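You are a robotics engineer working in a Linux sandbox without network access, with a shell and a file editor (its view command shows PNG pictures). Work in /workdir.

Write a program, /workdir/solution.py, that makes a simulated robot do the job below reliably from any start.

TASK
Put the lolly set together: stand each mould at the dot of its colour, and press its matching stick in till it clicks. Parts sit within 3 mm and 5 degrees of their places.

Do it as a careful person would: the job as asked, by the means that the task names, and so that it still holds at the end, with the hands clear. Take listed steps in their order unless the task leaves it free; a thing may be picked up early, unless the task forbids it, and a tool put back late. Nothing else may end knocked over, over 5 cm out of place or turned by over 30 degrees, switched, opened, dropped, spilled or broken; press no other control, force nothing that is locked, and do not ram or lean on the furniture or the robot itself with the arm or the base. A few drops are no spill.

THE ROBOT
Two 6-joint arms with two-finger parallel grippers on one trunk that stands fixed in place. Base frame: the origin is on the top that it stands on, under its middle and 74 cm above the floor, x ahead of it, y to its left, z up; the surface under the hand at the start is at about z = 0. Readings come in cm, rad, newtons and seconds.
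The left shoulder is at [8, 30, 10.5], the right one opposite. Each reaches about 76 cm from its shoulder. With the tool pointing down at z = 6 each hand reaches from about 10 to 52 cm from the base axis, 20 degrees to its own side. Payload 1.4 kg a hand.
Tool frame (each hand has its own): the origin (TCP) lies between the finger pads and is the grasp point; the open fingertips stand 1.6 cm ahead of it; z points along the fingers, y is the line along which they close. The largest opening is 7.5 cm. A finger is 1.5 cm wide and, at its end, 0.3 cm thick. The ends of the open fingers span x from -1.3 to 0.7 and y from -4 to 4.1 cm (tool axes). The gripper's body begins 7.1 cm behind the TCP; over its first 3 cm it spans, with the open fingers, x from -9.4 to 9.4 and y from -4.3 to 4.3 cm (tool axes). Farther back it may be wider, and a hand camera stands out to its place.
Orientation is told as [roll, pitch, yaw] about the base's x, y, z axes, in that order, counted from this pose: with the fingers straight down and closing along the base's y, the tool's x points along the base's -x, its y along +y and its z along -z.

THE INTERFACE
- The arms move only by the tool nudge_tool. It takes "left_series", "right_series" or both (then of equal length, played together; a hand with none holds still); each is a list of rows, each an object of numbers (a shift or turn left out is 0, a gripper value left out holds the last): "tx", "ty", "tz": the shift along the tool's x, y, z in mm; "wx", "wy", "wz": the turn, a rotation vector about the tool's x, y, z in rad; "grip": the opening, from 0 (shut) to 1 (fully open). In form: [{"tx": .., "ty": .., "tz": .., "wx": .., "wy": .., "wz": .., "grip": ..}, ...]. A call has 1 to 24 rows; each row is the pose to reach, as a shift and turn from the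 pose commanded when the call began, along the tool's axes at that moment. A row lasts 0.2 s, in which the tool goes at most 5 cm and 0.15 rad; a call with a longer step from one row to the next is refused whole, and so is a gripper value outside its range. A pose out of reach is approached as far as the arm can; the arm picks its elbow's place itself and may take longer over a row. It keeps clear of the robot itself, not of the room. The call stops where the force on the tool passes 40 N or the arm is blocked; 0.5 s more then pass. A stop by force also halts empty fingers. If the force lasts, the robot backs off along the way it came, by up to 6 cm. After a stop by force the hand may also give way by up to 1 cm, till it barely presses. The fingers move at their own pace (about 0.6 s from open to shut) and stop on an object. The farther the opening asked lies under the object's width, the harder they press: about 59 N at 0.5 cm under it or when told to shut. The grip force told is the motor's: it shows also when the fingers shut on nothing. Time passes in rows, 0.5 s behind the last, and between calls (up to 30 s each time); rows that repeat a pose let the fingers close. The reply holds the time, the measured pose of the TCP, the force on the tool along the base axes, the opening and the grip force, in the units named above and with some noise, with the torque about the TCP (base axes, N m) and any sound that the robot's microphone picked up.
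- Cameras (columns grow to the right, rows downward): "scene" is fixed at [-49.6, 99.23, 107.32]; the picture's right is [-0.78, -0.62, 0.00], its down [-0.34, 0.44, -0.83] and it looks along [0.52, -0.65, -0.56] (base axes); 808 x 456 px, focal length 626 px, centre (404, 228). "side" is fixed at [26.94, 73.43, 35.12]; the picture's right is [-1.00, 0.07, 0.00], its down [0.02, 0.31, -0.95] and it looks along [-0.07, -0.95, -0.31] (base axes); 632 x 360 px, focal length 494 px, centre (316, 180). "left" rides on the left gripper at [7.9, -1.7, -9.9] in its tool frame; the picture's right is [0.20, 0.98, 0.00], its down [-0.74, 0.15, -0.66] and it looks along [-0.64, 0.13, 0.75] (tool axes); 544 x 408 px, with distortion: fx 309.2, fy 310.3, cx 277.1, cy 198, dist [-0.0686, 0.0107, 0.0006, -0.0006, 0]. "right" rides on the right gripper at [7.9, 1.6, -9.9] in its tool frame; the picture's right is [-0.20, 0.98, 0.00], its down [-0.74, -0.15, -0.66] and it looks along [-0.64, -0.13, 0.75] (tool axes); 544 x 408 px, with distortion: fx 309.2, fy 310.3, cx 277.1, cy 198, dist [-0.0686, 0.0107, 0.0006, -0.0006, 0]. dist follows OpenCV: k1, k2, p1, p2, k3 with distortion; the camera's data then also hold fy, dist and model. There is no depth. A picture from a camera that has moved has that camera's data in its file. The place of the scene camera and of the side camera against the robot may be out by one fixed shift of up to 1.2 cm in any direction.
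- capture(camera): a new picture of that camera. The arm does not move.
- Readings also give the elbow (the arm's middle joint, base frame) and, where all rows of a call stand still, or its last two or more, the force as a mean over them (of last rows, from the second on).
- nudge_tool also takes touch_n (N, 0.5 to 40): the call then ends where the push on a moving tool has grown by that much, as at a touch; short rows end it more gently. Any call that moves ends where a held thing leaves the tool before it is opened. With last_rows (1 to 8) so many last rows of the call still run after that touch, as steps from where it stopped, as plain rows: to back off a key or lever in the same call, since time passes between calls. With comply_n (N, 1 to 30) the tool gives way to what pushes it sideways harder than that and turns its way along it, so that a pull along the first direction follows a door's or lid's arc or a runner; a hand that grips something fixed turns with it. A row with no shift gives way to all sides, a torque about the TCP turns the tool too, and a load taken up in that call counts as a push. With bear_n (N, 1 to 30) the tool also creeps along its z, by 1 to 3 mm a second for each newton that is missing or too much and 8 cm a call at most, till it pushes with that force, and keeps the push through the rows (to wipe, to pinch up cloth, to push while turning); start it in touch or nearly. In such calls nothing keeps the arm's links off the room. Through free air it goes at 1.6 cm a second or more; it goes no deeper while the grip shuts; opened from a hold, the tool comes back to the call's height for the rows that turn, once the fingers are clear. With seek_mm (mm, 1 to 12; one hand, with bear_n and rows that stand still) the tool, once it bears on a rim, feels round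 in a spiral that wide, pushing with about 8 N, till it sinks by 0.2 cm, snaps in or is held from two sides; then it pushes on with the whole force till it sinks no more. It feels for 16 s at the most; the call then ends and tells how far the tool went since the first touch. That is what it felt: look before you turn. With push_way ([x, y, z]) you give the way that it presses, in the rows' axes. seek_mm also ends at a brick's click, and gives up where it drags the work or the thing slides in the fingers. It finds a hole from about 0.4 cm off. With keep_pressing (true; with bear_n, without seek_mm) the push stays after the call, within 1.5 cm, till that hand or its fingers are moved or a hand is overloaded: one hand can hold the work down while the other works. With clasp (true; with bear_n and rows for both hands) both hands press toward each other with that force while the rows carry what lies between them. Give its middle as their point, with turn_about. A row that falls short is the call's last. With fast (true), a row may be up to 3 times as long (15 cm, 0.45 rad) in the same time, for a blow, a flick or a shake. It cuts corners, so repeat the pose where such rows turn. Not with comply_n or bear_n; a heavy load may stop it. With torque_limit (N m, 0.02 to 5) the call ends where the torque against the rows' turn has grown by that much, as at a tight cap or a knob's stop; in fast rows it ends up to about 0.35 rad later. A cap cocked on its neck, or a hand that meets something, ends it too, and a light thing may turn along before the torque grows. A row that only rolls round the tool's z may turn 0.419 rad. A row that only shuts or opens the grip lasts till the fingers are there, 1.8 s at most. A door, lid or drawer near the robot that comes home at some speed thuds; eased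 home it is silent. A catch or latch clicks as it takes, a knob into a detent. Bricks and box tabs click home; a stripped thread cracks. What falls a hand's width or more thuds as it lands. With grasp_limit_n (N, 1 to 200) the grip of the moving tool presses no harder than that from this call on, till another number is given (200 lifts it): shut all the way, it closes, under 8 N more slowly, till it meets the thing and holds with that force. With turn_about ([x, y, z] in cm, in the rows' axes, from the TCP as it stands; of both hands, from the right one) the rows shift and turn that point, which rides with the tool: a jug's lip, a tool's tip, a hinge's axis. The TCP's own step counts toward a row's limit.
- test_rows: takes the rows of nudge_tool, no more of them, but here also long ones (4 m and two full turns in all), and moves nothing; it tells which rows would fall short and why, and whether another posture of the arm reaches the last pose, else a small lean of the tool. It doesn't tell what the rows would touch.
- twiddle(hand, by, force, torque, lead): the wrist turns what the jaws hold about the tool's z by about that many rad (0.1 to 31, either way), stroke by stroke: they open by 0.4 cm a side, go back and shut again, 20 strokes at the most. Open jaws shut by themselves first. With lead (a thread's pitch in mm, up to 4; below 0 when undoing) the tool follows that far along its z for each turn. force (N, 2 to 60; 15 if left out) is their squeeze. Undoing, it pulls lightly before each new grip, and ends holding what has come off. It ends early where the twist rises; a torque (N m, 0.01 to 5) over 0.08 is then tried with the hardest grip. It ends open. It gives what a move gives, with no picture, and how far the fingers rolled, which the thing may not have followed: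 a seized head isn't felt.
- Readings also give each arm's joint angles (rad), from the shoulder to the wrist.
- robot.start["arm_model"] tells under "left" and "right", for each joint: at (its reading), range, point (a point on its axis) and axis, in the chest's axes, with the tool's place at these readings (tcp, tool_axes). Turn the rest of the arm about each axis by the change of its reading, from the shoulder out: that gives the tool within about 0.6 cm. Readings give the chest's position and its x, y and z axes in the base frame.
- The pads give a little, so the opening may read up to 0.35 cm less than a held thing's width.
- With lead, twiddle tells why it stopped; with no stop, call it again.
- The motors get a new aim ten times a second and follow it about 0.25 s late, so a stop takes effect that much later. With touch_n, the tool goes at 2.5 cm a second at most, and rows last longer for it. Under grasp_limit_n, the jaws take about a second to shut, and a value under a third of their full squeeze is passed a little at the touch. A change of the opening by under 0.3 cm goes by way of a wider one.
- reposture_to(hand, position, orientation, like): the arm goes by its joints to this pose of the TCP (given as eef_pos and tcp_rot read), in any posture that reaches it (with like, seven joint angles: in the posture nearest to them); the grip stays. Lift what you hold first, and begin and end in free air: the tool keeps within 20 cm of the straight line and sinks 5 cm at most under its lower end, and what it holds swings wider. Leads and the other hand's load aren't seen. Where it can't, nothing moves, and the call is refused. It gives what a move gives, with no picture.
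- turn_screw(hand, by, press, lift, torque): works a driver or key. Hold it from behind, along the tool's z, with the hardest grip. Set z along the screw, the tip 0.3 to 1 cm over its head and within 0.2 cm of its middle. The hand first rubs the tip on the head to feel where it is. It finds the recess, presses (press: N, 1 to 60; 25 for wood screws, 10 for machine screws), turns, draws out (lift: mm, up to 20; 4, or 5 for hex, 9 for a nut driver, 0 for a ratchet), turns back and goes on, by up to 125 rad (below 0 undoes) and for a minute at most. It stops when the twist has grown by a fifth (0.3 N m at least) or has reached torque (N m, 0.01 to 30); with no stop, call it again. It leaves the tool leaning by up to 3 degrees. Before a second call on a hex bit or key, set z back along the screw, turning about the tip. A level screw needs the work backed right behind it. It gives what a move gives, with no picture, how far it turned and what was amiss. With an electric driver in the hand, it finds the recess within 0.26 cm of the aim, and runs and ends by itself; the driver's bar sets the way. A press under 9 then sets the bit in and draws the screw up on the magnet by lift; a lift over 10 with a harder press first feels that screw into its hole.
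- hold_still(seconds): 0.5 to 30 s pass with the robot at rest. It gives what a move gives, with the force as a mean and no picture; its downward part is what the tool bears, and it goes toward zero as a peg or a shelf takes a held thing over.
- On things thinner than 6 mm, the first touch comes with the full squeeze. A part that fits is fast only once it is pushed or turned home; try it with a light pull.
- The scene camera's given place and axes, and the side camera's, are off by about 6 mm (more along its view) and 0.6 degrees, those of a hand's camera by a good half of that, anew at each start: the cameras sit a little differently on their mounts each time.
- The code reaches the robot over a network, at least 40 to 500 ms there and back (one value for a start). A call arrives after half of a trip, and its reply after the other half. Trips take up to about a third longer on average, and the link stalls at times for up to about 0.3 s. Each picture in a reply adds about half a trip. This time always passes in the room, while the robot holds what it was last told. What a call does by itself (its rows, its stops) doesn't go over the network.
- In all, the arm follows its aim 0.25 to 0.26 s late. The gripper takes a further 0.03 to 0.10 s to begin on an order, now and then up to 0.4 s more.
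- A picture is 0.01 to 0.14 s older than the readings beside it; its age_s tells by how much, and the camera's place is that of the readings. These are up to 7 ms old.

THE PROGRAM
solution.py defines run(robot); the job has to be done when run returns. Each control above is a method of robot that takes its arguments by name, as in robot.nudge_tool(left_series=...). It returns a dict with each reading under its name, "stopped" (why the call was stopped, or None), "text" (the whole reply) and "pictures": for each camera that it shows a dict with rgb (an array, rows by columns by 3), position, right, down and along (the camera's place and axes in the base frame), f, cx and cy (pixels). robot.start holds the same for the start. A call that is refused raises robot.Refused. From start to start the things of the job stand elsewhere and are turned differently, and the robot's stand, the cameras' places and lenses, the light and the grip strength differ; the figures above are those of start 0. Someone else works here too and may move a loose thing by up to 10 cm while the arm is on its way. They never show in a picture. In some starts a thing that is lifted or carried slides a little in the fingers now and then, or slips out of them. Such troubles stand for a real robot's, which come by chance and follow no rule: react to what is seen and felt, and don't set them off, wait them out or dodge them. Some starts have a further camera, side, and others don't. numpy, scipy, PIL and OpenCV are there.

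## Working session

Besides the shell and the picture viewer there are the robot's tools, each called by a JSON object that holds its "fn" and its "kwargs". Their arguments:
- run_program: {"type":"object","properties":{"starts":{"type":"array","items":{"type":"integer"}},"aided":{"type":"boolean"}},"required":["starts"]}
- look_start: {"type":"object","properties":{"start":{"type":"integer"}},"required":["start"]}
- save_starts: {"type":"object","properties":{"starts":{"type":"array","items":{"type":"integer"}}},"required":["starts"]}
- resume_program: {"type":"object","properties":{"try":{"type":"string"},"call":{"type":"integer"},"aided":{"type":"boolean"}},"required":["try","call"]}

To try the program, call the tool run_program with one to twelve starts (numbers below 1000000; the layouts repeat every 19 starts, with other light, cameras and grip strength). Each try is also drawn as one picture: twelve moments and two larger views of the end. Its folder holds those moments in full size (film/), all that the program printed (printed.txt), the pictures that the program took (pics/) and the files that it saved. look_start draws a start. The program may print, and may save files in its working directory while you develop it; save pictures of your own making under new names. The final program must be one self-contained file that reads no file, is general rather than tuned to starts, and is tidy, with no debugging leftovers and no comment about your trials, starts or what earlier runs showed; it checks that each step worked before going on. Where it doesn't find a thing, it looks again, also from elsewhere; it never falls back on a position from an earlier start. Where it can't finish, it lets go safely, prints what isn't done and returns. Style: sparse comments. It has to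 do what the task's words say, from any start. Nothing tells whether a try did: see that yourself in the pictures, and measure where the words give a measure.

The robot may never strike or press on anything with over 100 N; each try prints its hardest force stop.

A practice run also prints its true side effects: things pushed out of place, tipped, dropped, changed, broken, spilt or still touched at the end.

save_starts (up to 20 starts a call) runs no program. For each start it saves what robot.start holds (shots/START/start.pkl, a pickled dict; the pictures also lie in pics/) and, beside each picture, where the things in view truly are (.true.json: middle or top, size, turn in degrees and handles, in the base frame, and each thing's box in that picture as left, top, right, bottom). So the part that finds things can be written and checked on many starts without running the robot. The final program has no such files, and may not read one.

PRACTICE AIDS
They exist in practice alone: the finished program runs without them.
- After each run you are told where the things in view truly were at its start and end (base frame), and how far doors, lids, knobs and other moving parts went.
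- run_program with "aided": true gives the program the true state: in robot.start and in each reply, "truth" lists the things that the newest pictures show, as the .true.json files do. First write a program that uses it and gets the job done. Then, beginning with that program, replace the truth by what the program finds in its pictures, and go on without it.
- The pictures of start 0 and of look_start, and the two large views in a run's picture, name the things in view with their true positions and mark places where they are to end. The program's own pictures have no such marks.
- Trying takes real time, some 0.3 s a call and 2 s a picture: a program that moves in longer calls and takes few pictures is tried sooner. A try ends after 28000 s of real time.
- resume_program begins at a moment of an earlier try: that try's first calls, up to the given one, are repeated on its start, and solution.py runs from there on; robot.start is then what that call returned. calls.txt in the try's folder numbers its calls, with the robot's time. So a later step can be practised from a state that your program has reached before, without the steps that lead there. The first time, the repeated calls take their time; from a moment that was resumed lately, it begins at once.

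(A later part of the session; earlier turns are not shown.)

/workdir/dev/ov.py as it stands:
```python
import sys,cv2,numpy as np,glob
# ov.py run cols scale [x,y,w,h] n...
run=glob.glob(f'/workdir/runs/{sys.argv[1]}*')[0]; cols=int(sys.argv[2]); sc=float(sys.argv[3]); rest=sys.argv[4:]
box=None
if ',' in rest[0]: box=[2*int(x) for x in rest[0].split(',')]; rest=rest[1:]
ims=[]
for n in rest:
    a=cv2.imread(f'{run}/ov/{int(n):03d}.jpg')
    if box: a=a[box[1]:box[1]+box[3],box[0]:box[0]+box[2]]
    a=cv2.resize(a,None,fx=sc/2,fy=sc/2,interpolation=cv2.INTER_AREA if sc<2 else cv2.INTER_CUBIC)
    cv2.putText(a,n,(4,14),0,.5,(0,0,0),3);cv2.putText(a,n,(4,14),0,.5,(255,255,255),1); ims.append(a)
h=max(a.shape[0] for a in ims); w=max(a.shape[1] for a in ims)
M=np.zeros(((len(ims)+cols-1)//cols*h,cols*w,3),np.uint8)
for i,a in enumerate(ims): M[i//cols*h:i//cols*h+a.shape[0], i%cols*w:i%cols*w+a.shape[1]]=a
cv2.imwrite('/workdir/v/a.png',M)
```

{"fn": "run_program", "kwargs": {"starts": [25,26,27,28,29,30,31,32,33,34], "aided": true}}

```text
start 25: the program ran to its end; ended at 926 s after 594 calls; force stops 0; side effects: none; picture: runs/014_start25/film.png
truly, at the start (base frame, cm): lolly stand middle [32.3, -12.1, 3.2], turned -85.0 degrees; red lolly mould middle [38.8, 9.5, 2.0], turned -85.0 degrees; yellow lolly mould middle [27.8, 21.1, 2.0], turned -85.0 degrees; green lolly mould middle [28.9, 8.7, 2.0], turned -85.0 degrees; blue lolly mould middle [37.8, 21.9, 2.0], turned -85.0 degrees; red lolly stick middle [34.5, -48.0, 7.0], turned -101.0 degrees; yellow lolly stick middle [46.6, -50.3, 7.0], turned -101.0 degrees; green lolly stick middle [28.4, -46.8, 7.0], turned -101.0 degrees; blue lolly stick middle [40.5, -49.1, 7.0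], turned -101.0 degrees; mould board middle [33.3, 15.3, 0.4], turned -85.0 degrees; stick board middle [37.5, -48.5, 3.4], turned -101.0 degrees; wooden tray middle [40.0, 62.2, 1.3], turned -90.0 degrees; lolly set leaflet middle [61.1, -8.5, 13.3], turned -88.0 degrees
truly, at the end (base frame, cm): lolly stand middle [32.3, -12.0, 3.2], turned -85.0 degrees; red lolly mould middle [31.7, -4.2, 5.3], turned -85.0 degrees; yellow lolly mould middle [32.1, -9.4, 5.3], turned 95.0 degrees; green lolly mould middle [32.6, -14.7, 5.3], turned -86.0 degrees; blue lolly mould middle [32.9, -19.8, 5.3], turned -85.0 degrees; red lolly stick middle [31.7, -4.2, 9.2], turned -85.0 degrees; yellow lolly stick middle [32.1, -9.4, 9.2], turned -85.0 degrees; green lolly stick middle [32.5, -14.7, 9.2], turned -85.0 degrees; blue lolly stick middle [32.9, -19.8, 9.1], turned -84.0 degrees; mould board middle [33.3, 15.3, 0.4], turned -85.0 degrees; stick board middle [37.5, -48.5, 3.4], turned -101.0 degrees; wooden tray middle [40.0, 62.2, 1.3], turned -90.0 degrees
#83 Trying again: a part has slipped out of the left hand
#127 INJECT ('mould', 'yellow') right [32. -9. 18.]
#128 Trying again: a part has slipped out of the right hand
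#458 INJECT ('stick', 'green') right [ 33. -14.  14.]
#459 Trying again: the right arm was stopped: injected
#504 Trying again: the green stick is not home
#592 The lolly set is together.
#592 calls 592 cpu 65

start 26: the program ran to its end; ended at 1166 s after 708 calls; force stops 0; side effects: none; picture: runs/014_start26/film.png
truly, at the start (base frame, cm): lolly stand middle [36.1, -13.8, 3.2], turned -96.0 degrees; red lolly mould middle [39.6, 9.5, 2.0], turned -91.0 degrees; yellow lolly mould middle [29.8, 22.0, 2.0], turned -91.0 degrees; green lolly mould middle [29.6, 9.6, 2.0], turned -91.0 degrees; blue lolly mould middle [39.8, 21.9, 2.0], turned -91.0 degrees; red lolly stick middle [33.2, -48.9, 7.0], turned -74.0 degrees; yellow lolly stick middle [45.1, -45.4, 7.0], turned -74.0 degrees; green lolly stick middle [27.2, -50.6, 7.0], turned -74.0 degrees; blue lolly stick middle [39.1, -47.1, 7.0], turned -74.0 degrees; mould board middle [34.7, 15.7, 0.4], turned -91.0 degrees; stick board middle [36.1, -48.0, 3.4], turned -74.0 degrees; wooden tray middle [40.0, 62.2, 1.3], turned -90.0 degrees; folded green t-shirt middle [11.6, 60.8, 3.0], turned -89.0 degrees; folded green t-shirt middle [12.1, 61.3, 1.0], turned -91.0 degrees
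truly, at the end (base frame, cm): lolly stand middle [36.1, -13.8, 3.2], turned -96.0 degrees; red lolly mould middle [37.0, -6.0, 5.3], turned -96.0 degrees; yellow lolly mould middle [36.4, -11.2, 5.3], turned -96.0 degrees; green lolly mould middle [35.8, -16.4, 5.3], turned -96.0 degrees; blue lolly mould middle [35.3, -21.5, 5.3], turned 84.0 degrees; red lolly stick middle [37.0, -6.0, 9.2], turned -96.0 degrees; yellow lolly stick middle [36.5, -11.2, 9.1], turned 83.0 degrees; green lolly stick middle [35.8, -16.4, 9.2], turned -96.0 degrees; blue lolly stick middle [35.3, -21.5, 9.2], turned -96.0 degrees; stick board middle [36.1, -48.0, 3.4], turned -74.0 degrees; mould board middle [34.7, 15.7, 0.4], turned -91.0 degrees; folded green t-shirt middle [11.6, 60.8, 3.0], turned -89.0 degrees; folded green t-shirt middle [12.1, 61.3, 1.0], turned -91.0 degrees; wooden tray middle [40.0, 62.2, 1.3], turned -90.0 degrees; lolly set leaflet middle [61.8, -15.4, 13.3], turned -88.0 degrees
#223 INJECT ('mould', 'blue') right [ 36. -21.  18.]
#224 Trying again: a part has slipped out of the right hand
#391 INJECT ('stick', 'yellow') right [ 45. -45.  20.]
#392 Trying again: a part has slipped out of the right hand
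#406 Trying again: the yellow stick is not where it was
#468 Trying again: the yellow stick is not seen for the handover
#476 Trying again: the yellow stick is not seen for the handover
#484 Trying again: the yellow stick is not seen for the handover
#497 Trying again: the yellow stick is not where it was
#536 Trying again: the yellow stick is not seen for the handover
#545 Trying again: the yellow stick is not seen for the handover
#706 The lolly set is together.
#706 calls 706 cpu 86

start 27: the program ran to its end; ended at 607 s after 477 calls; force stops 0; side effects: none; picture: runs/014_start27/film.png
truly, at the start (base frame, cm): lolly stand middle [32.9, -13.4, 3.2], turned -87.0 degrees; red lolly mould middle [39.2, 8.8, 2.0], turned -93.0 degrees; yellow lolly mould middle [29.9, 21.7, 2.0], turned -93.0 degrees; green lolly mould middle [29.3, 9.3, 2.0], turned -93.0 degrees; blue lolly mould middle [39.9, 21.2, 2.0], turned -93.0 degrees; red lolly stick middle [34.0, -45.0, 7.0], turned -77.0 degrees; yellow lolly stick middle [46.1, -42.2, 7.0], turned -77.0 degrees; green lolly stick middle [28.0, -46.4, 7.0], turned -77.0 degrees; blue lolly stick middle [40.1, -43.6, 7.0], turned -77.0 degrees; mould board middle [34.6, 15.2, 0.4], turned -93.0 degrees; stick board middle [37.1, -44.3, 3.4], turned -77.0 degrees; wooden tray middle [40.0, 62.2, 1.3], turned -90.0 degrees; folded green t-shirt middle [11.6, 60.8, 3.0], turned -89.0 degrees; folded green t-shirt middle [12.1, 61.3, 1.0], turned -91.0 degrees
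truly, at the end (base frame, cm): lolly stand middle [32.9, -13.4, 3.2], turned -87.0 degrees; red lolly mould middle [32.4, -5.5, 5.3], turned -87.0 degrees; yellow lolly mould middle [32.7, -10.7, 5.3], turned -87.0 degrees; green lolly mould middle [33.0, -15.9, 5.3], turned -87.0 degrees; blue lolly mould middle [33.2, -21.2, 5.3], turned -87.0 degrees; red lolly stick middle [32.4, -5.6, 9.2], turned -87.0 degrees; yellow lolly stick middle [32.7, -10.7, 9.2], turned -87.0 degrees; green lolly stick middle [33.0, -15.9, 9.2], turned -86.0 degrees; blue lolly stick middle [33.2, -21.2, 9.2], turned -86.0 degrees; stick board middle [37.0, -44.3, 3.4], turned -77.0 degrees; mould board middle [34.6, 15.2, 0.4], turned -93.0 degrees; folded green t-shirt middle [11.6, 60.8, 3.0], turned -89.0 degrees; folded green t-shirt middle [12.1, 61.3, 1.0], turned -91.0 degrees; wooden tray middle [40.0, 62.2, 1.3], turned -90.0 degrees
#53 INJECT ('mould', 'red') right [32. -6. 14.]
#54 Trying again: a part has slipped out of the right hand
#295 INJECT ('stick', 'red') right [ 33. -21.  20.]
#296 Trying again: a part has slipped out of the right hand
#475 The lolly set is together.
#475 calls 475 cpu 62

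start 28: the program ran to its end; ended at 686 s after 480 calls; force stops 0; side effects: none; picture: runs/014_start28/film.png
truly, at the start (base frame, cm): lolly stand middle [37.4, -20.2, 3.2], turned -125.0 degrees; red lolly mould middle [42.7, 8.3, 2.0], turned -93.0 degrees; yellow lolly mould middle [33.3, 21.2, 2.0], turned -93.0 degrees; green lolly mould middle [32.7, 8.8, 2.0], turned -93.0 degrees; blue lolly mould middle [43.3, 20.7, 2.0], turned -93.0 degrees; red lolly stick middle [34.4, -47.9, 7.0], turned -105.0 degrees; yellow lolly stick middle [46.4, -51.0, 7.0], turned -105.0 degrees; green lolly stick middle [28.4, -46.3, 7.0], turned -105.0 degrees; blue lolly stick middle [40.4, -49.5, 7.0], turned -105.0 degrees; mould board middle [38.0, 14.8, 0.4], turned -93.0 degrees; stick board middle [37.4, -48.7, 3.4], turned -105.0 degrees; wooden tray middle [40.0, 62.2, 1.3], turned -90.0 degrees; folded green t-shirt middle [11.6, 60.8, 3.0], turned -89.0 degrees; folded green t-shirt middle [12.1, 61.3, 1.0], turned -91.0 degrees
truly, at the end (base frame, cm): lolly stand middle [37.5, -20.2, 3.2], turned -125.0 degrees; red lolly mould middle [42.0, -13.8, 5.3], turned -125.0 degrees; yellow lolly mould middle [39.0, -18.0, 5.3], turned -125.0 degrees; green lolly mould middle [36.0, -22.3, 5.3], turned -125.0 degrees; blue lolly mould middle [33.0, -26.5, 5.3], turned -125.0 degrees; red lolly stick middle [42.0, -13.8, 9.2], turned -125.0 degrees; yellow lolly stick middle [39.0, -18.1, 9.2], turned -125.0 degrees; green lolly stick middle [36.0, -22.3, 9.2], turned -124.0 degrees; blue lolly stick middle [33.0, -26.5, 9.2], turned -125.0 degrees; stick board middle [37.4, -48.7, 3.4], turned -105.0 degrees; mould board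 middle [38.0, 14.8, 0.4], turned -93.0 degrees; folded green t-shirt middle [11.6, 60.8, 3.0], turned -89.0 degrees; folded green t-shirt middle [12.1, 61.3, 1.0], turned -91.0 degrees; wooden tray middle [40.0, 62.2, 1.3], turned -90.0 degrees; lolly set leaflet middle [61.2, -13.7, 13.3], turned -90.0 degrees
#285 INJECT ('stick', 'yellow') right [ 40. -25.  22.]
#286 Trying again: a part has slipped out of the right hand
#479 The lolly set is together.
#479 calls 479 cpu 58

start 29: the program ran to its end; ended at 878 s after 546 calls; force stops 0; side effects: none; picture: runs/014_start29/film.png
truly, at the start (base frame, cm): lolly stand middle [36.9, -19.4, 3.2], turned -70.0 degrees; red lolly mould middle [42.0, 8.9, 2.0], turned -91.0 degrees; yellow lolly mould middle [32.3, 21.6, 2.0], turned -91.0 degrees; green lolly mould middle [32.0, 9.2, 2.0], turned -91.0 degrees; blue lolly mould middle [42.3, 21.3, 2.0], turned -91.0 degrees; red lolly stick middle [33.7, -45.6, 7.0], turned -81.0 degrees; yellow lolly stick middle [45.9, -43.6, 7.0], turned -81.0 degrees; green lolly stick middle [27.5, -46.5, 7.0], turned -81.0 degrees; blue lolly stick middle [39.8, -44.6, 7.0], turned -81.0 degrees; mould board middle [37.1, 15.3, 0.4], turned -91.0 degrees; stick board middle [36.7, -45.1, 3.4], turned -81.0 degrees; wooden tray middle [40.0, 62.2, 1.3], turned -90.0 degrees; folded green t-shirt middle [11.6, 60.8, 3.0], turned -89.0 degrees; folded green t-shirt middle [12.1, 61.3, 1.0], turned -91.0 degrees
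truly, at the end (base frame, cm): lolly stand middle [33.2, -17.0, 3.2], turned -94.0 degrees; red lolly mould middle [33.8, -9.3, 5.3], turned -94.0 degrees; yellow lolly mould middle [33.3, -14.3, 5.3], turned -94.0 degrees; green lolly mould middle [33.1, -19.5, 5.3], turned -94.0 degrees; blue lolly mould middle [32.7, -24.7, 5.3], turned -94.0 degrees; red lolly stick middle [33.7, -9.3, 9.2], turned -94.0 degrees; yellow lolly stick middle [33.4, -14.3, 9.3], turned -94.0 degrees; green lolly stick middle [33.1, -19.5, 9.2], turned -95.0 degrees; blue lolly stick middle [32.7, -24.7, 9.2], turned -94.0 degrees; stick board middle [36.7, -45.0, 3.4], turned -81.0 degrees; mould board middle [37.1, 15.3, 0.4], turned -91.0 degrees; folded green t-shirt middle [11.6, 60.8, 3.0], turned -89.0 degrees; folded green t-shirt middle [12.1, 61.3, 1.0], turned -91.0 degrees; wooden tray middle [40.0, 62.2, 1.3], turned -90.0 degrees; lolly set leaflet middle [62.3, -13.2, 13.3], turned -87.0 degrees
#255 INJECT ('stick', 'red') right [ 34. -12.  20.]
#256 Trying again: a part has slipped out of the right hand
#545 The lolly set is together.
#545 calls 545 cpu 126

start 30: the program ran to its end; ended at 634 s after 500 calls; force stops 0; side effects: none; picture: runs/014_start30/film.png
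truly, at the start (base frame, cm): lolly stand middle [34.2, -16.4, 3.2], turned -90.0 degrees; red lolly mould middle [42.9, 8.4, 2.0], turned -91.0 degrees; yellow lolly mould middle [33.2, 21.0, 2.0], turned -91.0 degrees; green lolly mould middle [32.9, 8.6, 2.0], turned -91.0 degrees; blue lolly mould middle [43.2, 20.8, 2.0], turned -91.0 degrees; red lolly stick middle [34.1, -46.3, 7.0], turned -61.0 degrees; yellow lolly stick middle [44.9, -40.3, 7.0], turned -61.0 degrees; green lolly stick middle [28.7, -49.3, 7.0], turned -61.0 degrees; blue lolly stick middle [39.5, -43.3, 7.0], turned -61.0 degrees; mould board middle [38.0, 14.7, 0.4], turned -91.0 degrees; stick board middle [36.8, -44.8, 3.4], turned -61.0 degrees; wooden tray middle [40.0, 62.2, 1.3], turned -90.0 degrees
truly, at the end (base frame, cm): lolly stand middle [34.2, -16.4, 3.2], turned -90.0 degrees; red lolly mould middle [34.3, -8.5, 5.3], turned -90.0 degrees; yellow lolly mould middle [34.2, -13.7, 5.3], turned -90.0 degrees; green lolly mould middle [34.2, -18.9, 5.3], turned -90.0 degrees; blue lolly mould middle [34.3, -24.1, 5.3], turned -90.0 degrees; red lolly stick middle [34.4, -8.5, 9.2], turned -91.0 degrees; yellow lolly stick middle [34.2, -13.7, 9.2], turned -91.0 degrees; green lolly stick middle [34.2, -18.9, 9.2], turned -91.0 degrees; blue lolly stick middle [34.3, -24.1, 9.2], turned -90.0 degrees; stick board middle [36.8, -44.8, 3.4], turned -61.0 degrees; mould board middle [38.0, 14.7, 0.4], turned -91.0 degrees; wooden tray middle [40.0, 62.2, 1.3], turned -90.0 degrees; lolly set leaflet middle [63.1, -19.2, 13.3], turned -91.0 degrees
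#262 INJECT ('stick', 'red') right [ 35. -37.  19.]
#263 Trying again: a part has slipped out of the right hand
#499 The lolly set is together.
#499 calls 499 cpu 59

start 31: the program ran to its end; ended at 564 s after 456 calls; force stops 0; side effects: none; picture: runs/014_start31/film.png
truly, at the start (base frame, cm): lolly stand middle [38.7, -14.6, 3.2], turned -84.0 degrees; red lolly mould middle [42.9, 8.2, 2.0], turned -92.0 degrees; yellow lolly mould middle [33.4, 21.0, 2.0], turned -92.0 degrees; green lolly mould middle [32.9, 8.6, 2.0], turned -92.0 degrees; blue lolly mould middle [43.3, 20.6, 2.0], turned -92.0 degrees; red lolly stick middle [33.5, -47.3, 7.0], turned -97.0 degrees; yellow lolly stick middle [45.8, -48.9, 7.0], turned -97.0 degrees; green lolly stick middle [27.4, -46.6, 7.0], turned -97.0 degrees; blue lolly stick middle [39.7, -48.1, 7.0], turned -97.0 degrees; mould board middle [38.1, 14.6, 0.4], turned -92.0 degrees; stick board middle [36.6, -47.7, 3.4], turned -97.0 degrees; wooden tray middle [40.0, 62.2, 1.3], turned -90.0 degrees; folded green t-shirt middle [11.6, 60.8, 3.0], turned -89.0 degrees; folded green t-shirt middle [12.1, 61.3, 1.0], turned -91.0 degrees
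truly, at the end (base frame, cm): lolly stand middle [38.7, -14.6, 3.2], turned -84.0 degrees; red lolly mould middle [37.9, -6.8, 5.3], turned -84.0 degrees; yellow lolly mould middle [38.5, -12.0, 5.3], turned -85.0 degrees; green lolly mould middle [38.9, -17.3, 5.3], turned -84.0 degrees; blue lolly mould middle [39.5, -22.4, 5.3], turned -84.0 degrees; red lolly stick middle [37.9, -6.8, 9.2], turned -84.0 degrees; yellow lolly stick middle [38.5, -12.0, 9.2], turned -85.0 degrees; green lolly stick middle [39.0, -17.3, 9.2], turned -84.0 degrees; blue lolly stick middle [39.5, -22.4, 9.2], turned -84.0 degrees; stick board middle [36.6, -47.7, 3.4], turned -97.0 degrees; mould board middle [38.1, 14.6, 0.4], turned -92.0 degrees; folded green t-shirt middle [11.6, 60.8, 3.0], turned -89.0 degrees; folded green t-shirt middle [12.1, 61.3, 1.0], turned -91.0 degrees; wooden tray middle [40.0, 62.2, 1.3], turned -90.0 degrees; lolly set leaflet middle [61.9, -14.6, 13.3], turned -87.0 degrees
#93 INJECT ('mould', 'yellow') left [33. 23. 10.]
#94 Trying again: a part has slipped out of the left hand
#290 INJECT ('stick', 'red') right [ 34. -47.  14.]
#291 Trying again: the right arm was stopped: injected
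#454 The lolly set is together.
#454 calls 454 cpu 51

start 32: the simulator could not run this start; take another

start 33: the program ran to its end; ended at 670 s after 468 calls; force stops 0; side effects: none; picture: runs/014_start33/film.png
truly, at the start (base frame, cm): lolly stand middle [38.5, -19.4, 3.2], turned -79.0 degrees; red lolly mould middle [40.0, 8.8, 2.0], turned -91.0 degrees; yellow lolly mould middle [30.1, 21.4, 2.0], turned -91.0 degrees; green lolly mould middle [30.0, 9.0, 2.0], turned -91.0 degrees; blue lolly mould middle [40.1, 21.2, 2.0], turned -91.0 degrees; red lolly stick middle [35.5, -48.8, 7.0], turned -84.0 degrees; yellow lolly stick middle [47.9, -47.5, 7.0], turned -84.0 degrees; green lolly stick middle [29.4, -49.4, 7.0], turned -84.0 degrees; blue lolly stick middle [41.7, -48.1, 7.0], turned -84.0 degrees; mould board middle [35.1, 15.1, 0.4], turned -91.0 degrees; stick board middle [38.6, -48.5, 3.4], turned -84.0 degrees; wooden tray middle [40.0, 62.2, 1.3], turned -90.0 degrees
truly, at the end (base frame, cm): lolly stand middle [38.5, -19.4, 3.2], turned -79.0 degrees; red lolly mould middle [37.0, -11.7, 5.3], turned -79.0 degrees; yellow lolly mould middle [38.1, -16.8, 5.3], turned -79.0 degrees; green lolly mould middle [39.0, -21.9, 5.3], turned -79.0 degrees; blue lolly mould middle [40.1, -27.0, 5.3], turned -79.0 degrees; red lolly stick middle [37.0, -11.7, 9.2], turned -79.0 degrees; yellow lolly stick middle [38.1, -16.8, 9.2], turned -79.0 degrees; green lolly stick middle [39.0, -21.9, 9.2], turned -79.0 degrees; blue lolly stick middle [40.1, -27.0, 9.2], turned -79.0 degrees; mould board middle [35.1, 15.1, 0.4], turned -91.0 degrees; stick board middle [38.6, -48.5, 3.4], turned -84.0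 degrees; wooden tray middle [40.0, 62.2, 1.3], turned -90.0 degrees; lolly set leaflet middle [59.5, -12.5, 13.3], turned -93.0 degrees
#46 INJECT ('mould', 'red') right [26. -1. 17.]
#47 Trying again: a part has slipped out of the right hand
#304 INJECT ('stick', 'red') right [ 35. -49.  14.]
#305 Trying again: the right arm was stopped: injected
#466 The lolly set is together.
#466 calls 466 cpu 52

start 34: the program ran to its end; ended at 1210 s after 802 calls; force stops 0; side effects: none; picture: runs/014_start34/film.png
truly, at the start (base frame, cm): lolly stand middle [38.9, -17.9, 3.2], turned -112.0 degrees; red lolly mould middle [42.3, 9.0, 2.0], turned -86.0 degrees; yellow lolly mould middle [31.5, 20.7, 2.0], turned -86.0 degrees; green lolly mould middle [32.4, 8.4, 2.0], turned -86.0 degrees; blue lolly mould middle [41.5, 21.4, 2.0], turned -86.0 degrees; red lolly stick middle [34.0, -44.5, 7.0], turned -106.0 degrees; yellow lolly stick middle [45.9, -48.0, 7.0], turned -106.0 degrees; green lolly stick middle [28.1, -42.8, 7.0], turned -106.0 degrees; blue lolly stick middle [40.0, -46.3, 7.0], turned -106.0 degrees; mould board middle [36.9, 14.9, 0.4], turned -86.0 degrees; stick board middle [37.0, -45.4, 3.4], turned -106.0 degrees; wooden tray middle [40.0, 62.2, 1.3], turned -90.0 degrees
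truly, at the end (base frame, cm): lolly stand middle [38.9, -17.5, 3.2], turned -113.0 degrees; red lolly mould middle [42.0, -10.3, 5.3], turned -113.0 degrees; yellow lolly mould middle [39.9, -15.1, 5.3], turned -113.0 degrees; green lolly mould middle [37.9, -19.9, 5.3], turned -113.0 degrees; blue lolly mould middle [36.0, -24.7, 5.3], turned -113.0 degrees; red lolly stick middle [42.0, -10.3, 9.2], turned -113.0 degrees; yellow lolly stick middle [40.0, -15.1, 9.2], turned -114.0 degrees; green lolly stick middle [17.7, 4.0, 1.7], turned 119.0 degrees; blue lolly stick middle [35.9, -24.7, 9.2], turned -113.0 degrees; stick board middle [37.0, -45.4, 3.4], turned -106.0 degrees; mould board middle [36.9, 14.9, 0.4], turned -86.0 degrees; wooden tray middle [40.0, 62.2, 1.3], turned -90.0 degrees
#21 Trying again: the red mould has moved
#107 INJECT ('mould', 'yellow') left [31. 20. 10.]
#108 Trying again: a part has slipped out of the left hand
#379 INJECT ('stick', 'green') right [ 32. -27.  21.]
#380 Trying again: a part has slipped out of the right hand
#401 Trying again: the green stick is not where it was
#424 Trying again: the green stick is not where it was
#447 Trying again: the green stick is not where it was
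#470 Trying again: the green stick is not where it was
#495 Trying again: the green stick is not where it was
#517 Trying again: the green stick is not where it was
#539 Trying again: the green stick is not where it was
#595 Trying again: the green stick is not where it was
#617 Trying again: the green stick is not where it was
#639 Trying again: the green stick is not where it was
#661 Trying again: the green stick is not where it was
#684 Trying again: the green stick is not where it was
#707 Trying again: the green stick is not where it was
#730 Trying again: the green stick is not where it was
#791 Trying again: the green stick is not where it was
#800 Not in place: green stick
#800 calls 800 cpu 153
```

```bash
cd /workdir; grep -n "TEXT" runs/014_start25/trace.txt | cut -c1-260 | head -8; echo; grep -A32 "^#380 PRINT" runs/014_start34/trace.txt | grep -v " r n=\| l n=" | cut -c1-200;  grep -B22 -A2 "^#401 PRINT" runs/014_start34/trace.txt | cut -c1-200
```

```text
142:  #84 TEXT stopped in row 1 (left hand): the held thing left the tool; the commanded pose is now the measured one ['stopped in row 1 (left hand): the held thing left the tool; the commanded pose is now the measured one']
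206:  #128 TEXT injected []
605:  #383 TEXT None ['heard: snap']
669:  #423 TEXT None ['heard: snap']
731:  #459 TEXT injected []
851:  #529 TEXT None ['heard: snap']
940:  #584 TEXT None ['heard: snap']

#380 PRINT Trying again: a part has slipped out of the right hand
#380 t=514.9 == regroup []
#384 t=521.1 == search ['stick', 'green']
  #386 stand [0.77, 0.77] [ 39.22 -18.35  -0.13] -25.0 bend [ 1.84 -2.1  -0.98] ([38.9, -17.8, 3.2], -22.0)
  #386 find green mould 0.51 mid [ 38.44 -20.65   4.81] zaxis [0.02 0.02 1.  ] xhead -25.0 ([37.9, -20.2, 5.3], -112.0)
#386 t=523.6 == study ['right', 'stick', 'green']
  #388 stand [0.93] [ 39.88 -18.4    0.22] -25.6 bend [ 0.05 -3.07 -1.  ] ([38.9, -17.8, 3.2], -22.0)
  #388 find green mould 0.78 mid [ 38.86 -20.77   5.31] zaxis [ 0.01 -0.01  1.  ] xhead -25.3 ([37.9, -20.2, 5.3], -112.0)
  #390 stand [0.88] [ 39.24 -18.66  -0.41] -24.9 bend [ 2.54  0.41 -1.55] ([38.9, -17.8, 3.2], -22.0)
  #390 find green mould 0.46 mid [ 38.44 -20.83   4.45] zaxis [0.03 0.03 1.  ] xhead -24.6 ([37.9, -20.2, 5.3], -112.0)
  #392 stand [0.93, 0.93] [ 39.61 -18.58  -0.23] -24.8 bend [ 2.88 -2.   -1.62] ([38.9, -17.8, 3.2], -22.0)
  #392 find green mould 0.52 mid [ 38.62 -20.99   4.87] zaxis [0.01 0.03 1.  ] xhead -25.8 ([37.9, -20.2, 5.3], -112.0)
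  SOLVE [388, 390, 392]
  #392 find green stick 0.84 mid [ 28.84 -33.75   1.52] zaxis [-0.64 -0.77 -0.05] xhead -39.7 ([29.5, -32.6, 1.5], 54.0)
#392 t=535.4 == grasp ['stick', 'green']
  #392 PLAN right at [0.   0.6  2.57] z [-0.   -0.98 -0.21] y [-1. -0. -0.] open 4.9
  #394 find green stick 0.77 mid [ 28.82 -33.41   1.19] zaxis [-0.63 -0.77 -0.06] xhead -39.3 ([29.5, -32.6, 1.5], 54.0)
  #394 PLAN right at [0.   0.69 2.56] z [-0.   -0.98 -0.2 ] y [-1. -0.  0.] open 4.9
  #398 find green stick 0.66 mid [ 28.64 -33.52   1.25] zaxis [-0.63 -0.77 -0.06] xhead -39.3 ([29.5, -32.6, 1.5], 54.0)
  #388 find green mould 0.78 mid [ 38.86 -20.77   5.31] zaxis [ 0.01 -0.01  1.  ] xhead -25.3 ([37.9, -20.2, 5.3], -112.0)
  #389 r n=19 at [ 23.11 -33.66  18.16] off [0.18 0.29 0.16] [ 0.1  -0.3  -0.76] F [ 0.8 -0.7  1.9] w 7.48 
  #390 stand [0.88] [ 39.24 -18.66  -0.41] -24.9 bend [ 2.54  0.41 -1.55] ([38.9, -17.8, 3.2], -22.0)
  #390 find green mould 0.46 mid [ 38.44 -20.83   4.45] zaxis [0.03 0.03 1.  ] xhead -24.6 ([37.9, -20.2, 5.3], -112.0)
  #391 r n=11 at [ 23.3  -31.61  18.  ] off [-0.3   0.16  0.  ] [-0.54  0.24  0.06] F [-1.3  1.1 -1.2] w 7.48 
  #392 stand [0.93, 0.93] [ 39.61 -18.58  -0.23] -24.8 bend [ 2.88 -2.   -1.62] ([38.9, -17.8, 3.2], -22.0)
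  #392 find green mould 0.52 mid [ 38.62 -20.99   4.87] zaxis [0.01 0.03 1.  ] xhead -25.8 ([37.9, -20.2, 5.3], -112.0)
  SOLVE [388, 390, 392]
  #392 find green stick 0.84 mid [ 28.84 -33.75   1.52] zaxis [-0.64 -0.77 -0.05] xhead -39.7 ([29.5, -32.6, 1.5], 54.0)
#392 t=535.4 == grasp ['stick', 'green']
  #392 PLAN right at [0.   0.6  2.57] z [-0.   -0.98 -0.21] y [-1. -0. -0.] open 4.9
  #393 r n=13 at [ 27.6 -34.9   9.5] off [0.08 0.09 0.47] [-0.73 -0.43 -0.56] F [0.1 0.2 0.8] w 4.89 
  #394 find green stick 0.77 mid [ 28.82 -33.41   1.19] zaxis [-0.63 -0.77 -0.06] xhead -39.3 ([29.5, -32.6, 1.5], 54.0)
  #394 PLAN right at [0.   0.69 2.56] z [-0.   -0.98 -0.2 ] y [-1. -0.  0.] open 4.9
  #395 r n=4 at [ 27.74 -34.76   5.68] off [0.04 0.05 0.41] [-0.7  -0.46 -0.42] F [ 0.6 -0.1  0.1] w 4.89 
  #396 r n=2 at [ 27.84 -34.8    5.33] off [0.19 0.06 0.46] [-0.89 -0.78 -0.45] F [-0.5  0.3  1.5] w 4.89 
  #397 r n=2 at [ 27.7  -34.78   5.16] off [0.19 0.09 0.35] [-0.85 -0.48 -0.57] F [0.  1.1 0.8] w 4.89 
  #398 find green stick 0.66 mid [ 28.64 -33.52   1.25] zaxis [-0.63 -0.77 -0.06] xhead -39.3 ([29.5, -32.6, 1.5], 54.0)
  #399 r n=3 at [ 27.67 -34.84   2.33] off [0.16 0.07 0.5 ] [-0.36 -0.54 -0.14] F [1.2 0.6 0.3] w 4.89 
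  #400 r n=2 at [ 27.58 -34.94   1.89] off [0.23 0.05 0.55] [-0.44 -0.75 -0.23] F [-0.6  1.   1.4] w 4.89 
  #401 find green stick 0.50 mid [ 28.52 -33.61   1.36] zaxis [-0.64 -0.77 -0.01] xhead -39.8 ([29.5, -32.6, 1.5], -126.0)
  #401 find green stick: none
#401 PRINT Trying again: the green stick is not where it was
#401 t=552.3 == regroup []
  #402 r n=5 at [ 26.83 -35.33   5.6 ] off [-0.11  0.43 -0.15] [ 0.16  0.45 -0.13] F [ 0.2  1.1 -1.2] w 4.89 
```

```bash
cd /workdir; grep "find green stick" runs/014_start34/trace.txt | sed -n 8,60p | cut -c1-60 | tr '\n' ';' | cut -c1-1800; python dev/ov.py 014_start34 3 0.8 392 394 398 401
```

```text
  #392 find green stick 0.84 mid [ 28.84 -33.75   1.52] zaxi;  #394 find green stick 0.77 mid [ 28.82 -33.41   1.19] zaxi;  #398 find green stick 0.66 mid [ 28.64 -33.52   1.25] zaxi;  #401 find green stick 0.50 mid [ 28.52 -33.61   1.36] zaxi;  #401 find green stick: none;  #416 find green stick 0.86 mid [ 28.75 -33.54   1.45] zaxi;  #418 find green stick 0.76 mid [ 28.72 -33.24   1.19] zaxi;  #421 find green stick 0.67 mid [ 28.58 -33.41   1.24] zaxi;  #424 find green stick 0.46 mid [ 28.6  -33.47   1.41] zaxi;  #424 find green stick: none;  #439 find green stick 0.84 mid [ 28.61 -33.27   1.3 ] zaxi;  #441 find green stick 0.74 mid [ 28.68 -33.25   1.16] zaxi;  #444 find green stick 0.68 mid [ 28.57 -33.35   1.24] zaxi;  #447 find green stick 0.42 mid [ 28.47 -33.4    1.36] zaxi;  #447 find green stick: none;  #462 find green stick 0.83 mid [ 28.76 -33.45   1.52] zaxi;  #464 find green stick 0.69 mid [ 28.56 -33.19   1.17] zaxi;  #467 find green stick 0.71 mid [ 28.46 -33.27   1.2 ] zaxi;  #470 find green stick 0.43 mid [ 28.28 -33.44   1.43] zaxi;  #470 find green stick: none;  #484 find green stick 0.86 mid [ 28.64 -33.25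   1.32] zaxi;  #486 find green stick 0.75 mid [ 28.44 -33.11   1.14] zaxi;  #489 find green stick 0.70 mid [ 28.4  -33.21   1.21] zaxi;  #492 find green stick 0.52 mid [ 28.3  -33.33   1.39] zaxi;  #495 find green stick 0.50 mid [ 28.22 -33.29   1.33] zaxi;  #495 find green stick: none;  #509 find green stick 0.84 mid [ 28.54 -33.16   1.43] zaxi;  #511 find green stick 0.72 mid [ 28.43 -33.05   1.15] zaxi;  #514 find green stick 0.67 mid [ 28.39 -33.2    1.22] zaxi;  #517 find green stick 0.46 mid [ 28.3  -33.26   1.36] zaxi;  #517 find green stick: none;  #531 find green stick 0.83 mid [ 28.78 -33.2    1.59] zaxi;  #533 find green stick 0.74 mid [
```

View /workdir/v/a.png

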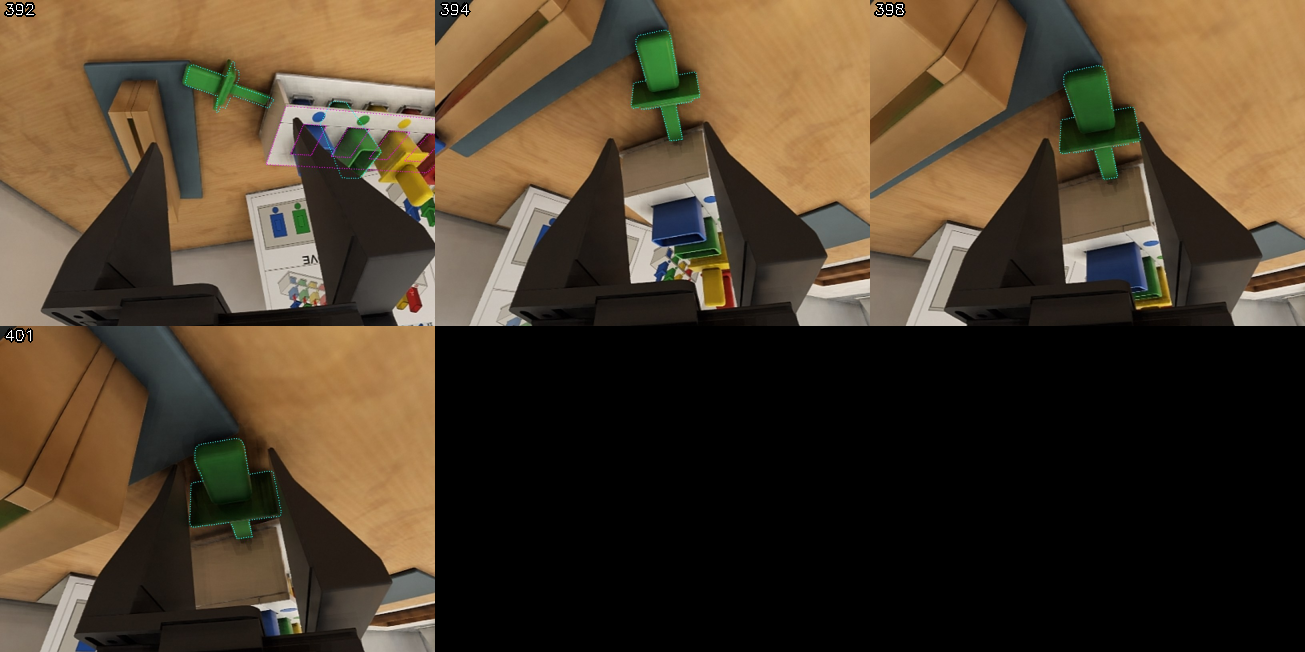

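```bash
cd /workdir; sed -n 128,175p runs/014_start25/trace.txt | grep -v "find \(green\|blue\|red\)" | cut -c1-170; echo ......; sed -n 725,812p runs/014_start25/trace.txt | grep -v " [rl] n=\| stand \[\| load " | cut -c1-170
```

```text
  #76 l n=4 at [27.52 23.52  3.11] off [0.14 0.   0.36] [ 0.18 -0.26  0.13] F [-0.1 -1.2  0.7] w 7.48 
  #77 l n=2 at [27.38 23.55  2.55] off [0.14 0.03 0.16] [ 0.5  -0.23  0.18] F [-1.3  0.1  0.5] w 7.48 
  #78 l n=2 at [27.25 23.46  2.57] off [ 0.01 -0.03 -0.02] [ 0.27  0.01 -0.01] F [ 1.4 -0.5  0.5] w 7.48 
  #79 l n=2 at [27.25 23.54  2.58] off [-0.12 -0.01 -0.18] [ 0.08  0.37 -0.07] F [-0.6 -0.7 -0.2] w 7.48 
  #80 find yellow mould 0.97 mid [27.77 21.25  2.04] zaxis [ 0.12 -0.99  0.01] xhead 6.9 ([27.8, 21.1, 2.0], -85.0)
  #81 l n=5 at [27.29 23.56  2.63] off [-0.08  0.01 -0.13] [ 0.03  0.25 -0.15] F [ 0.2 -0.7  0.4] w 4.35 
  #82 l n=3 at [27.12 23.54  4.49] off [-0.25 -0.01 -0.27] [ 0.1   0.59 -0.3 ] F [ 1.   0.6 -1.9] w 4.35 
#83 PRINT Trying again: a part has slipped out of the left hand
#83 t=145.4 == regroup []
  #84 TEXT stopped in row 1 (left hand): the held thing left the tool; the commanded pose is now the measured one ['stopped in row 1 (left hand): the held thing left the 
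  #85 l n=4 at [26.89 24.63  9.98] off [-0.42 -0.02 -0.54] [0.38 1.   0.37] F [ 0.1 -0.8 -2.1] w 0.01 
  #86 l n=3 at [26.62 24.66 12.91] off [-0.27  0.03 -0.57] [ 0.2   0.59 -0.15] F [-1.   0.4 -1.3] w 0.01 
  #87 l n=3 at [26.34 24.79 16.08] off [-0.28  0.13 -0.33] [0.02 0.62 0.13] F [-1.7  0.  -1.5] w 0.01 
  #88 l n=4 at [26.35 24.75 16.07] off [-0.27  0.09 -0.34] [0.08 0.63 0.01] F [-1.3  1.3 -1.3] w 7.5 
#88 t=153.4 == search ['mould', 'yellow']
  #89 l n=15 at [22.08 23.69 17.8 ] off [-0.01 -0.16 -0.2 ] [-0.39  0.28 -0.26] F [ 1.9 -0.3  0.4] w 7.5 
  #90 stand [1.0] [ 33.03 -11.15   0.38] 7.1 bend [-0.49 -1.29  0.08] ([32.3, -12.1, 3.2], 5.0)
  #90 find yellow stick: none
#90 t=157.3 == study ['left', 'mould', 'yellow']
  #91 l n=11 at [22.83 24.75 17.83] off [-0.02 -0.2  -0.17] [-0.36  0.1   0.53] F [0.1 0.5 1.3] w 7.5 
  #92 stand [1.0] [ 33.25 -11.49   0.46] 7.6 bend [-0.27 -1.36  0.06] ([32.3, -12.1, 3.2], 5.0)
  #92 find yellow stick: none
  #93 l n=19 at [23.44 20.34 17.66] off [-0.28  0.13 -0.34] [ 0.39  0.59 -0.38] F [-1.   0.6 -0.9] w 7.5 
  #94 stand NOT SEEN [0.0]
  #94 find yellow stick: none
  #95 l n=11 at [21.78 22.55 17.83] off [-0.08 -0.13 -0.17] [-0.1   0.46  0.59] F [1.6 0.3 0.7] w 7.5 
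  #96 stand [0.97] [ 33.44 -11.83  -0.17] 7.6 bend [-0.05 -0.66  0.02] ([32.3, -12.1, 3.2], 5.0)
  #96 find yellow stick: none
  SOLVE [92, 94, 96]
  #96 find yellow mould 0.94 mid [27.22 21.99  2.16] zaxis [ 0.16 -0.99  0.  ] xhead 9.1 ([27.5, 21.9, 2.0], -83.0)
#96 t=170.3 == grasp ['mould', 'yellow']
  #96 PLAN left at [ 0.    0.76 -6.6 ] z [ 0.   -0.97  0.26] y [1. 0. 0.] open 7.4
  #97 l n=13 at [26.83 24.17  9.88] off [-0.09 -0.   -0.03] [0.09 0.23 0.44] F [-1.1 -0.5  0.6] w 7.5 
  #98 find yellow mould 0.98 mid [27.2  22.04  2.16] zaxis [ 0.15 -0.99  0.  ] xhead 8.8 ([27.5, 21.9, 2.0], -83.0)
  #98 PLAN left at [ 0.    0.69 -6.6 ] z [ 0.   -0.97  0.26] y [ 1. -0. -0.] open 7.4
  #99 l n=4 at [26.94 24.18  6.23] off [-0.08 -0.06 -0.12] [0.32 0.18 0.29] F [-1.2 -0.5 -0.3] w 7.5 
  #100 find yellow mould 0.98 mid [27.35 22.08  2.11] zaxis [ 0.15 -0.99  0.01] xhead 8.8 ([27.5, 21.9, 2.0], -83.0)
  #101 l n=4 at [26.97 24.19  2.83] off [-0.07 -0.07  0.05] [0.43 0.01 0.38] F [-0.2 -1.2  0.5] w 7.5 
......
  #456 MEASURE [-0.02 -0.03  3.35] [-0.04 -0.12  0.16] tip [-0.   -0.03 -2.4 ]
  #458 MEASURE [-0.03 -0.05  2.59] [ 0.16 -0.65  0.09] tip [ 0.03 -0.03 -3.16]
#458 INJECT ('stick', 'green') right [32.56, -14.01, 14.5]
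  #459 TEXT injected []
#459 PRINT Trying again: the right arm was stopped: injected
#459 t=753.8 == regroup []
#463 t=760.4 == press_stick []
  #467 MEASURE [-0.25 -0.18  7.48] [ 1.03  0.84 -0.28] tip [-0.33 -0.07  1.73]
  #469 MEASURE [-0.27 -0.06  7.39] [0.06 0.35 0.34] tip [-0.31 -0.06  1.64]
  #471 MEASURE [1.32 0.07 5.38] [ 0.15 -3.66 -0.22] tip [ 1.69  0.08 -0.35]
  #473 MEASURE [1.54 0.09 5.13] [ 0.83 -5.1  -0.29] tip [ 2.05  0.17 -0.6 ]
  #475 MEASURE [ 0.2  -0.04  1.  ] [-0.87  0.49 -0.54] tip [ 0.15 -0.13 -4.75]
  #477 MEASURE [ 0.16 -0.05  1.01] [-0.69  0.11 -0.13] tip [ 0.15 -0.11 -4.73]
  #479 MEASURE [ 0.16 -0.04  1.02] [-0.66  0.07  0.03] tip [ 0.16 -0.11 -4.73]
  #481 MEASURE [ 0.17 -0.05  1.02] [-0.44  0.19  0.14] tip [ 0.16 -0.09 -4.73]
  #483 MEASURE [ 0.17 -0.08  1.02] [-0.07  0.22 -0.02] tip [ 0.15 -0.09 -4.73]
  #485 MEASURE [ 0.17 -0.08  1.02] [-0.04  0.21 -0.03] tip [ 0.15 -0.08 -4.73]
  #487 MEASURE [ 0.15 -0.08  1.02] [ 0.06 -0.01 -0.02] tip [ 0.15 -0.07 -4.73]
  #489 MEASURE [ 0.09 -0.11  1.04] [ 0.54 -0.79  0.08] tip [ 0.17 -0.05 -4.71]
  #491 MEASURE [ 0.04 -0.09  1.02] [ 0.65 -1.68 -0.  ] tip [ 0.2  -0.03 -4.73]
  #493 MEASURE [ 0.14 -0.06  0.99] [ 0.65 -2.15  0.13] tip [ 0.35  0.01 -4.75]
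  #495 MEASURE [ 0.3  -0.03  0.93] [ 0.48 -2.61  0.04] tip [ 0.57  0.02 -4.81]
  #497 MEASURE [ 0.3  -0.03  0.97] [0.39 1.32 0.1 ] tip [ 0.17  0.01 -4.78]
  #499 MEASURE [0.4  0.02 0.96] [-0.36 -2.81  0.45] tip [ 0.68 -0.01 -4.78]
#500 t=801.1 == let_go ['right']
```

```bash
cd /workdir; awk '/^#256 PRINT/,/== press_stick/' runs/014_start29/trace.txt | grep -v " [rl] n=\|find red mould" | cut -c1-150 | awk 'NR<14 || /==|find red stick|PLAN/ || NR%4==0' | head -70
```

```text
#256 PRINT Trying again: a part has slipped out of the right hand
#256 t=346.6 == regroup []
#260 t=352.8 == search ['stick', 'red']
  #262 stand [0.8, 0.82] [ 36.7  -19.72   0.01] 18.5 bend [ 1.04 -0.98 -0.54] ([36.9, -19.4, 3.2], 20.0)
#262 t=355.3 == study ['right', 'stick', 'red']
  #264 stand [0.82, 0.81] [ 36.51 -19.58  -0.05] 17.8 bend [ 0.53 -0.99 -0.46] ([36.9, -19.4, 3.2], 20.0)
  #266 stand [0.14, 0.64] [ 35.41 -18.67   0.93] 17.8 bend [-4.66 -5.    0.65] ([36.9, -19.4, 3.2], 20.0)
  #268 stand [0.76] [ 35.96 -18.91   0.27] 16.6 bend [-2.69 -2.21  0.04] ([36.9, -19.4, 3.2], 20.0)
  SOLVE [264, 266, 268]
  #268 find red stick 0.34 mid [ 34.41 -11.99  10.75] zaxis [0.02 0.23 0.97] xhead 125.0 ([34.3, -12.0, 9.3], -71.0)
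  #270 stand [0.86, 0.43] [ 36.71 -19.76   0.11] 17.4 bend [-0.13 -1.61 -0.05] ([36.9, -19.4, 3.2], 20.0)
#270 t=379.4 == study ['right', 'stick', 'red']
  #272 stand [0.92, 0.92] [ 36.72 -19.49  -0.  ] 17.7 bend [ 0.49 -1.2  -0.07] ([36.9, -19.4, 3.2], 20.0)
  #278 stand [0.86, 0.85] [ 36.66 -19.72  -0.15] 18.0 bend [ 0.71 -0.34 -0.18] ([36.9, -19.4, 3.2], 20.0)
#278 t=394.3 == study ['right', 'stick', 'red']
  #284 stand [0.78] [ 36.41 -19.96   0.08] 17.2 bend [ 1.71 -1.13  0.26] ([36.9, -19.4, 3.2], 20.0)
  #284 find red stick 0.23 mid [ 35.36 -11.21  13.16] zaxis [0.3  0.61 0.74] xhead 178.3 ([34.3, -12.0, 9.3], -71.0)
#286 t=417.2 == study ['right', 'stick', 'red']
  SOLVE [288, 290, 292]
  #292 find red stick 0.18 mid [ 35.16 -12.9    9.55] zaxis [ 0.57 -0.5  -0.65] xhead -77.8 ([34.3, -12.0, 9.3], -71.0)
#294 t=440.9 == study ['right', 'stick', 'red']
  #296 stand [0.84, 0.84] [ 36.13 -19.5   -0.01] 16.2 bend [ 0.47 -1.77  1.38] ([36.9, -19.4, 3.2], 20.0)
  #300 find red stick 0.16 mid [ 36.18 -13.09  10.4 ] zaxis [0.51 0.02 0.86] xhead 132.9 ([34.3, -12.0, 9.3], -71.0)
#300 t=452.4 == park ['right']
#305 t=468.4 == study ['left', 'stick', 'red']
#305 t=468.4 == park ['right']
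#307 t=474.1 == park ['right']
  #309 stand [0.92, 0.92] [ 36.87 -20.18   1.1 ] 19.9 bend [-2.46  0.64  1.84] ([36.9, -19.4, 3.2], 20.0)
#309 t=479.3 == park ['right']
#311 t=483.1 == park ['left']
  #315 stand [0.9, 0.9] [ 37.3  -19.83   0.05] 16.7 bend [ 0.65 -1.33  1.02] ([36.9, -19.4, 3.2], 20.0)
#315 t=494.1 == study ['right', 'stick', 'red']
  #321 stand NOT SEEN [0.0]
  #321 find red stick 0.06 mid [ 34.87 -13.63   9.58] zaxis [-0.16  0.7   0.69] xhead -78.7 ([34.3, -12.0, 9.3], -71.0)
  #325 stand [0.91, 0.91] [ 37.25 -19.43  -0.05] 16.8 bend [ 0.59 -1.15  0.82] ([36.9, -19.4, 3.2], 20.0)
#327 t=526.6 == park ['right']
#330 t=533.1 == park ['right']
#332 t=539.0 == study ['left', 'stick', 'red']
#332 t=539.0 == park ['right']
  #335 stand NOT SEEN [0.36]
#335 t=546.6 == park ['right']
#337 t=552.1 == park ['right']
  #339 stand [0.83] [ 36.59 -20.42   0.93] 20.4 bend [-1.47  1.87  0.98] ([36.9, -19.4, 3.2], 20.0)
  #339 find red stick 0.17 mid [ 34.06 -12.68  12.45] zaxis [0.1  0.37 0.93] xhead -169.4 ([34.3, -12.0, 9.3], -71.0)
#339 t=556.2 == park ['right']
  #341 stand NOT SEEN [0.0]
  #349 stand NOT SEEN [0.0]
#351 t=583.9 == park ['left']
#355 t=597.1 == park ['left']
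  #366 stand NOT SEEN [0.45, 0.25]
#366 t=622.7 == study ['right', 'stick', 'red']
  #372 stand [0.86, 0.86] [ 36.74 -19.64  -0.06] 16.9 bend [ 1.07 -0.93  0.69] ([36.9, -19.4, 3.2], 20.0)
  #372 find red stick 0.28 mid [ 37.49 -12.09   7.14] zaxis [0.09 0.07 0.99] xhead -168.5 ([34.3, -12.0, 9.3], -71.0)
#372 t=633.4 == study ['right', 'stick', 'red']
  #374 stand [0.66, 0.65] [ 36.71 -19.53   1.31] 17.7 bend [ 0.41 -5.14  0.54] ([36.9, -19.4, 3.2], 20.0)
  #378 find red stick 0.22 mid [ 35.89 -12.56  10.69] zaxis [ 0.76 -0.01  0.65] xhead -143.1 ([34.3, -12.0, 9.3], -71.0)
#380 t=661.5 == park ['right']
#383 t=671.4 == study ['left', 'stick', 'red']
#383 t=671.4 == park ['right']
#386 t=680.5 == park ['right']
  #388 stand [0.73, 0.37] [ 36.41 -20.33   1.04] 20.0 bend [-1.97  1.73  1.3 ] ([36.9, -19.4, 3.2], 20.0)
#388 t=684.7 == park ['right']
  #394 stand NOT SEEN [0.41]
#394 t=696.8 == study ['right', 'stick', 'red']
#394 t=696.8 == park ['left']
  #399 stand [0.69, 0.69] [ 32.86 -17.13   0.43] -7.3 bend [ 1.99 -2.58  0.37] ([33.2, -17.0, 3.2], -4.0)
  #401 find red stick 0.92 mid [33.92 -8.39 10.65] zaxis [0.09 0.21 0.97] xhead -6.9 ([33.7, -8.4, 9.6], -94.0)
#401 t=712.5 == grasp ['stick', 'red']
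  #401 PLAN right at [0.  0.  2.9] z [ 0.26  0.   -0.97] y [0. 1. 0.] open 3.8
  #403 find red stick 0.97 mid [34.04 -8.09 10.48] zaxis [0.09 0.21 0.97] xhead -6.9 ([33.7, -8.4, 9.6], -94.0)
```

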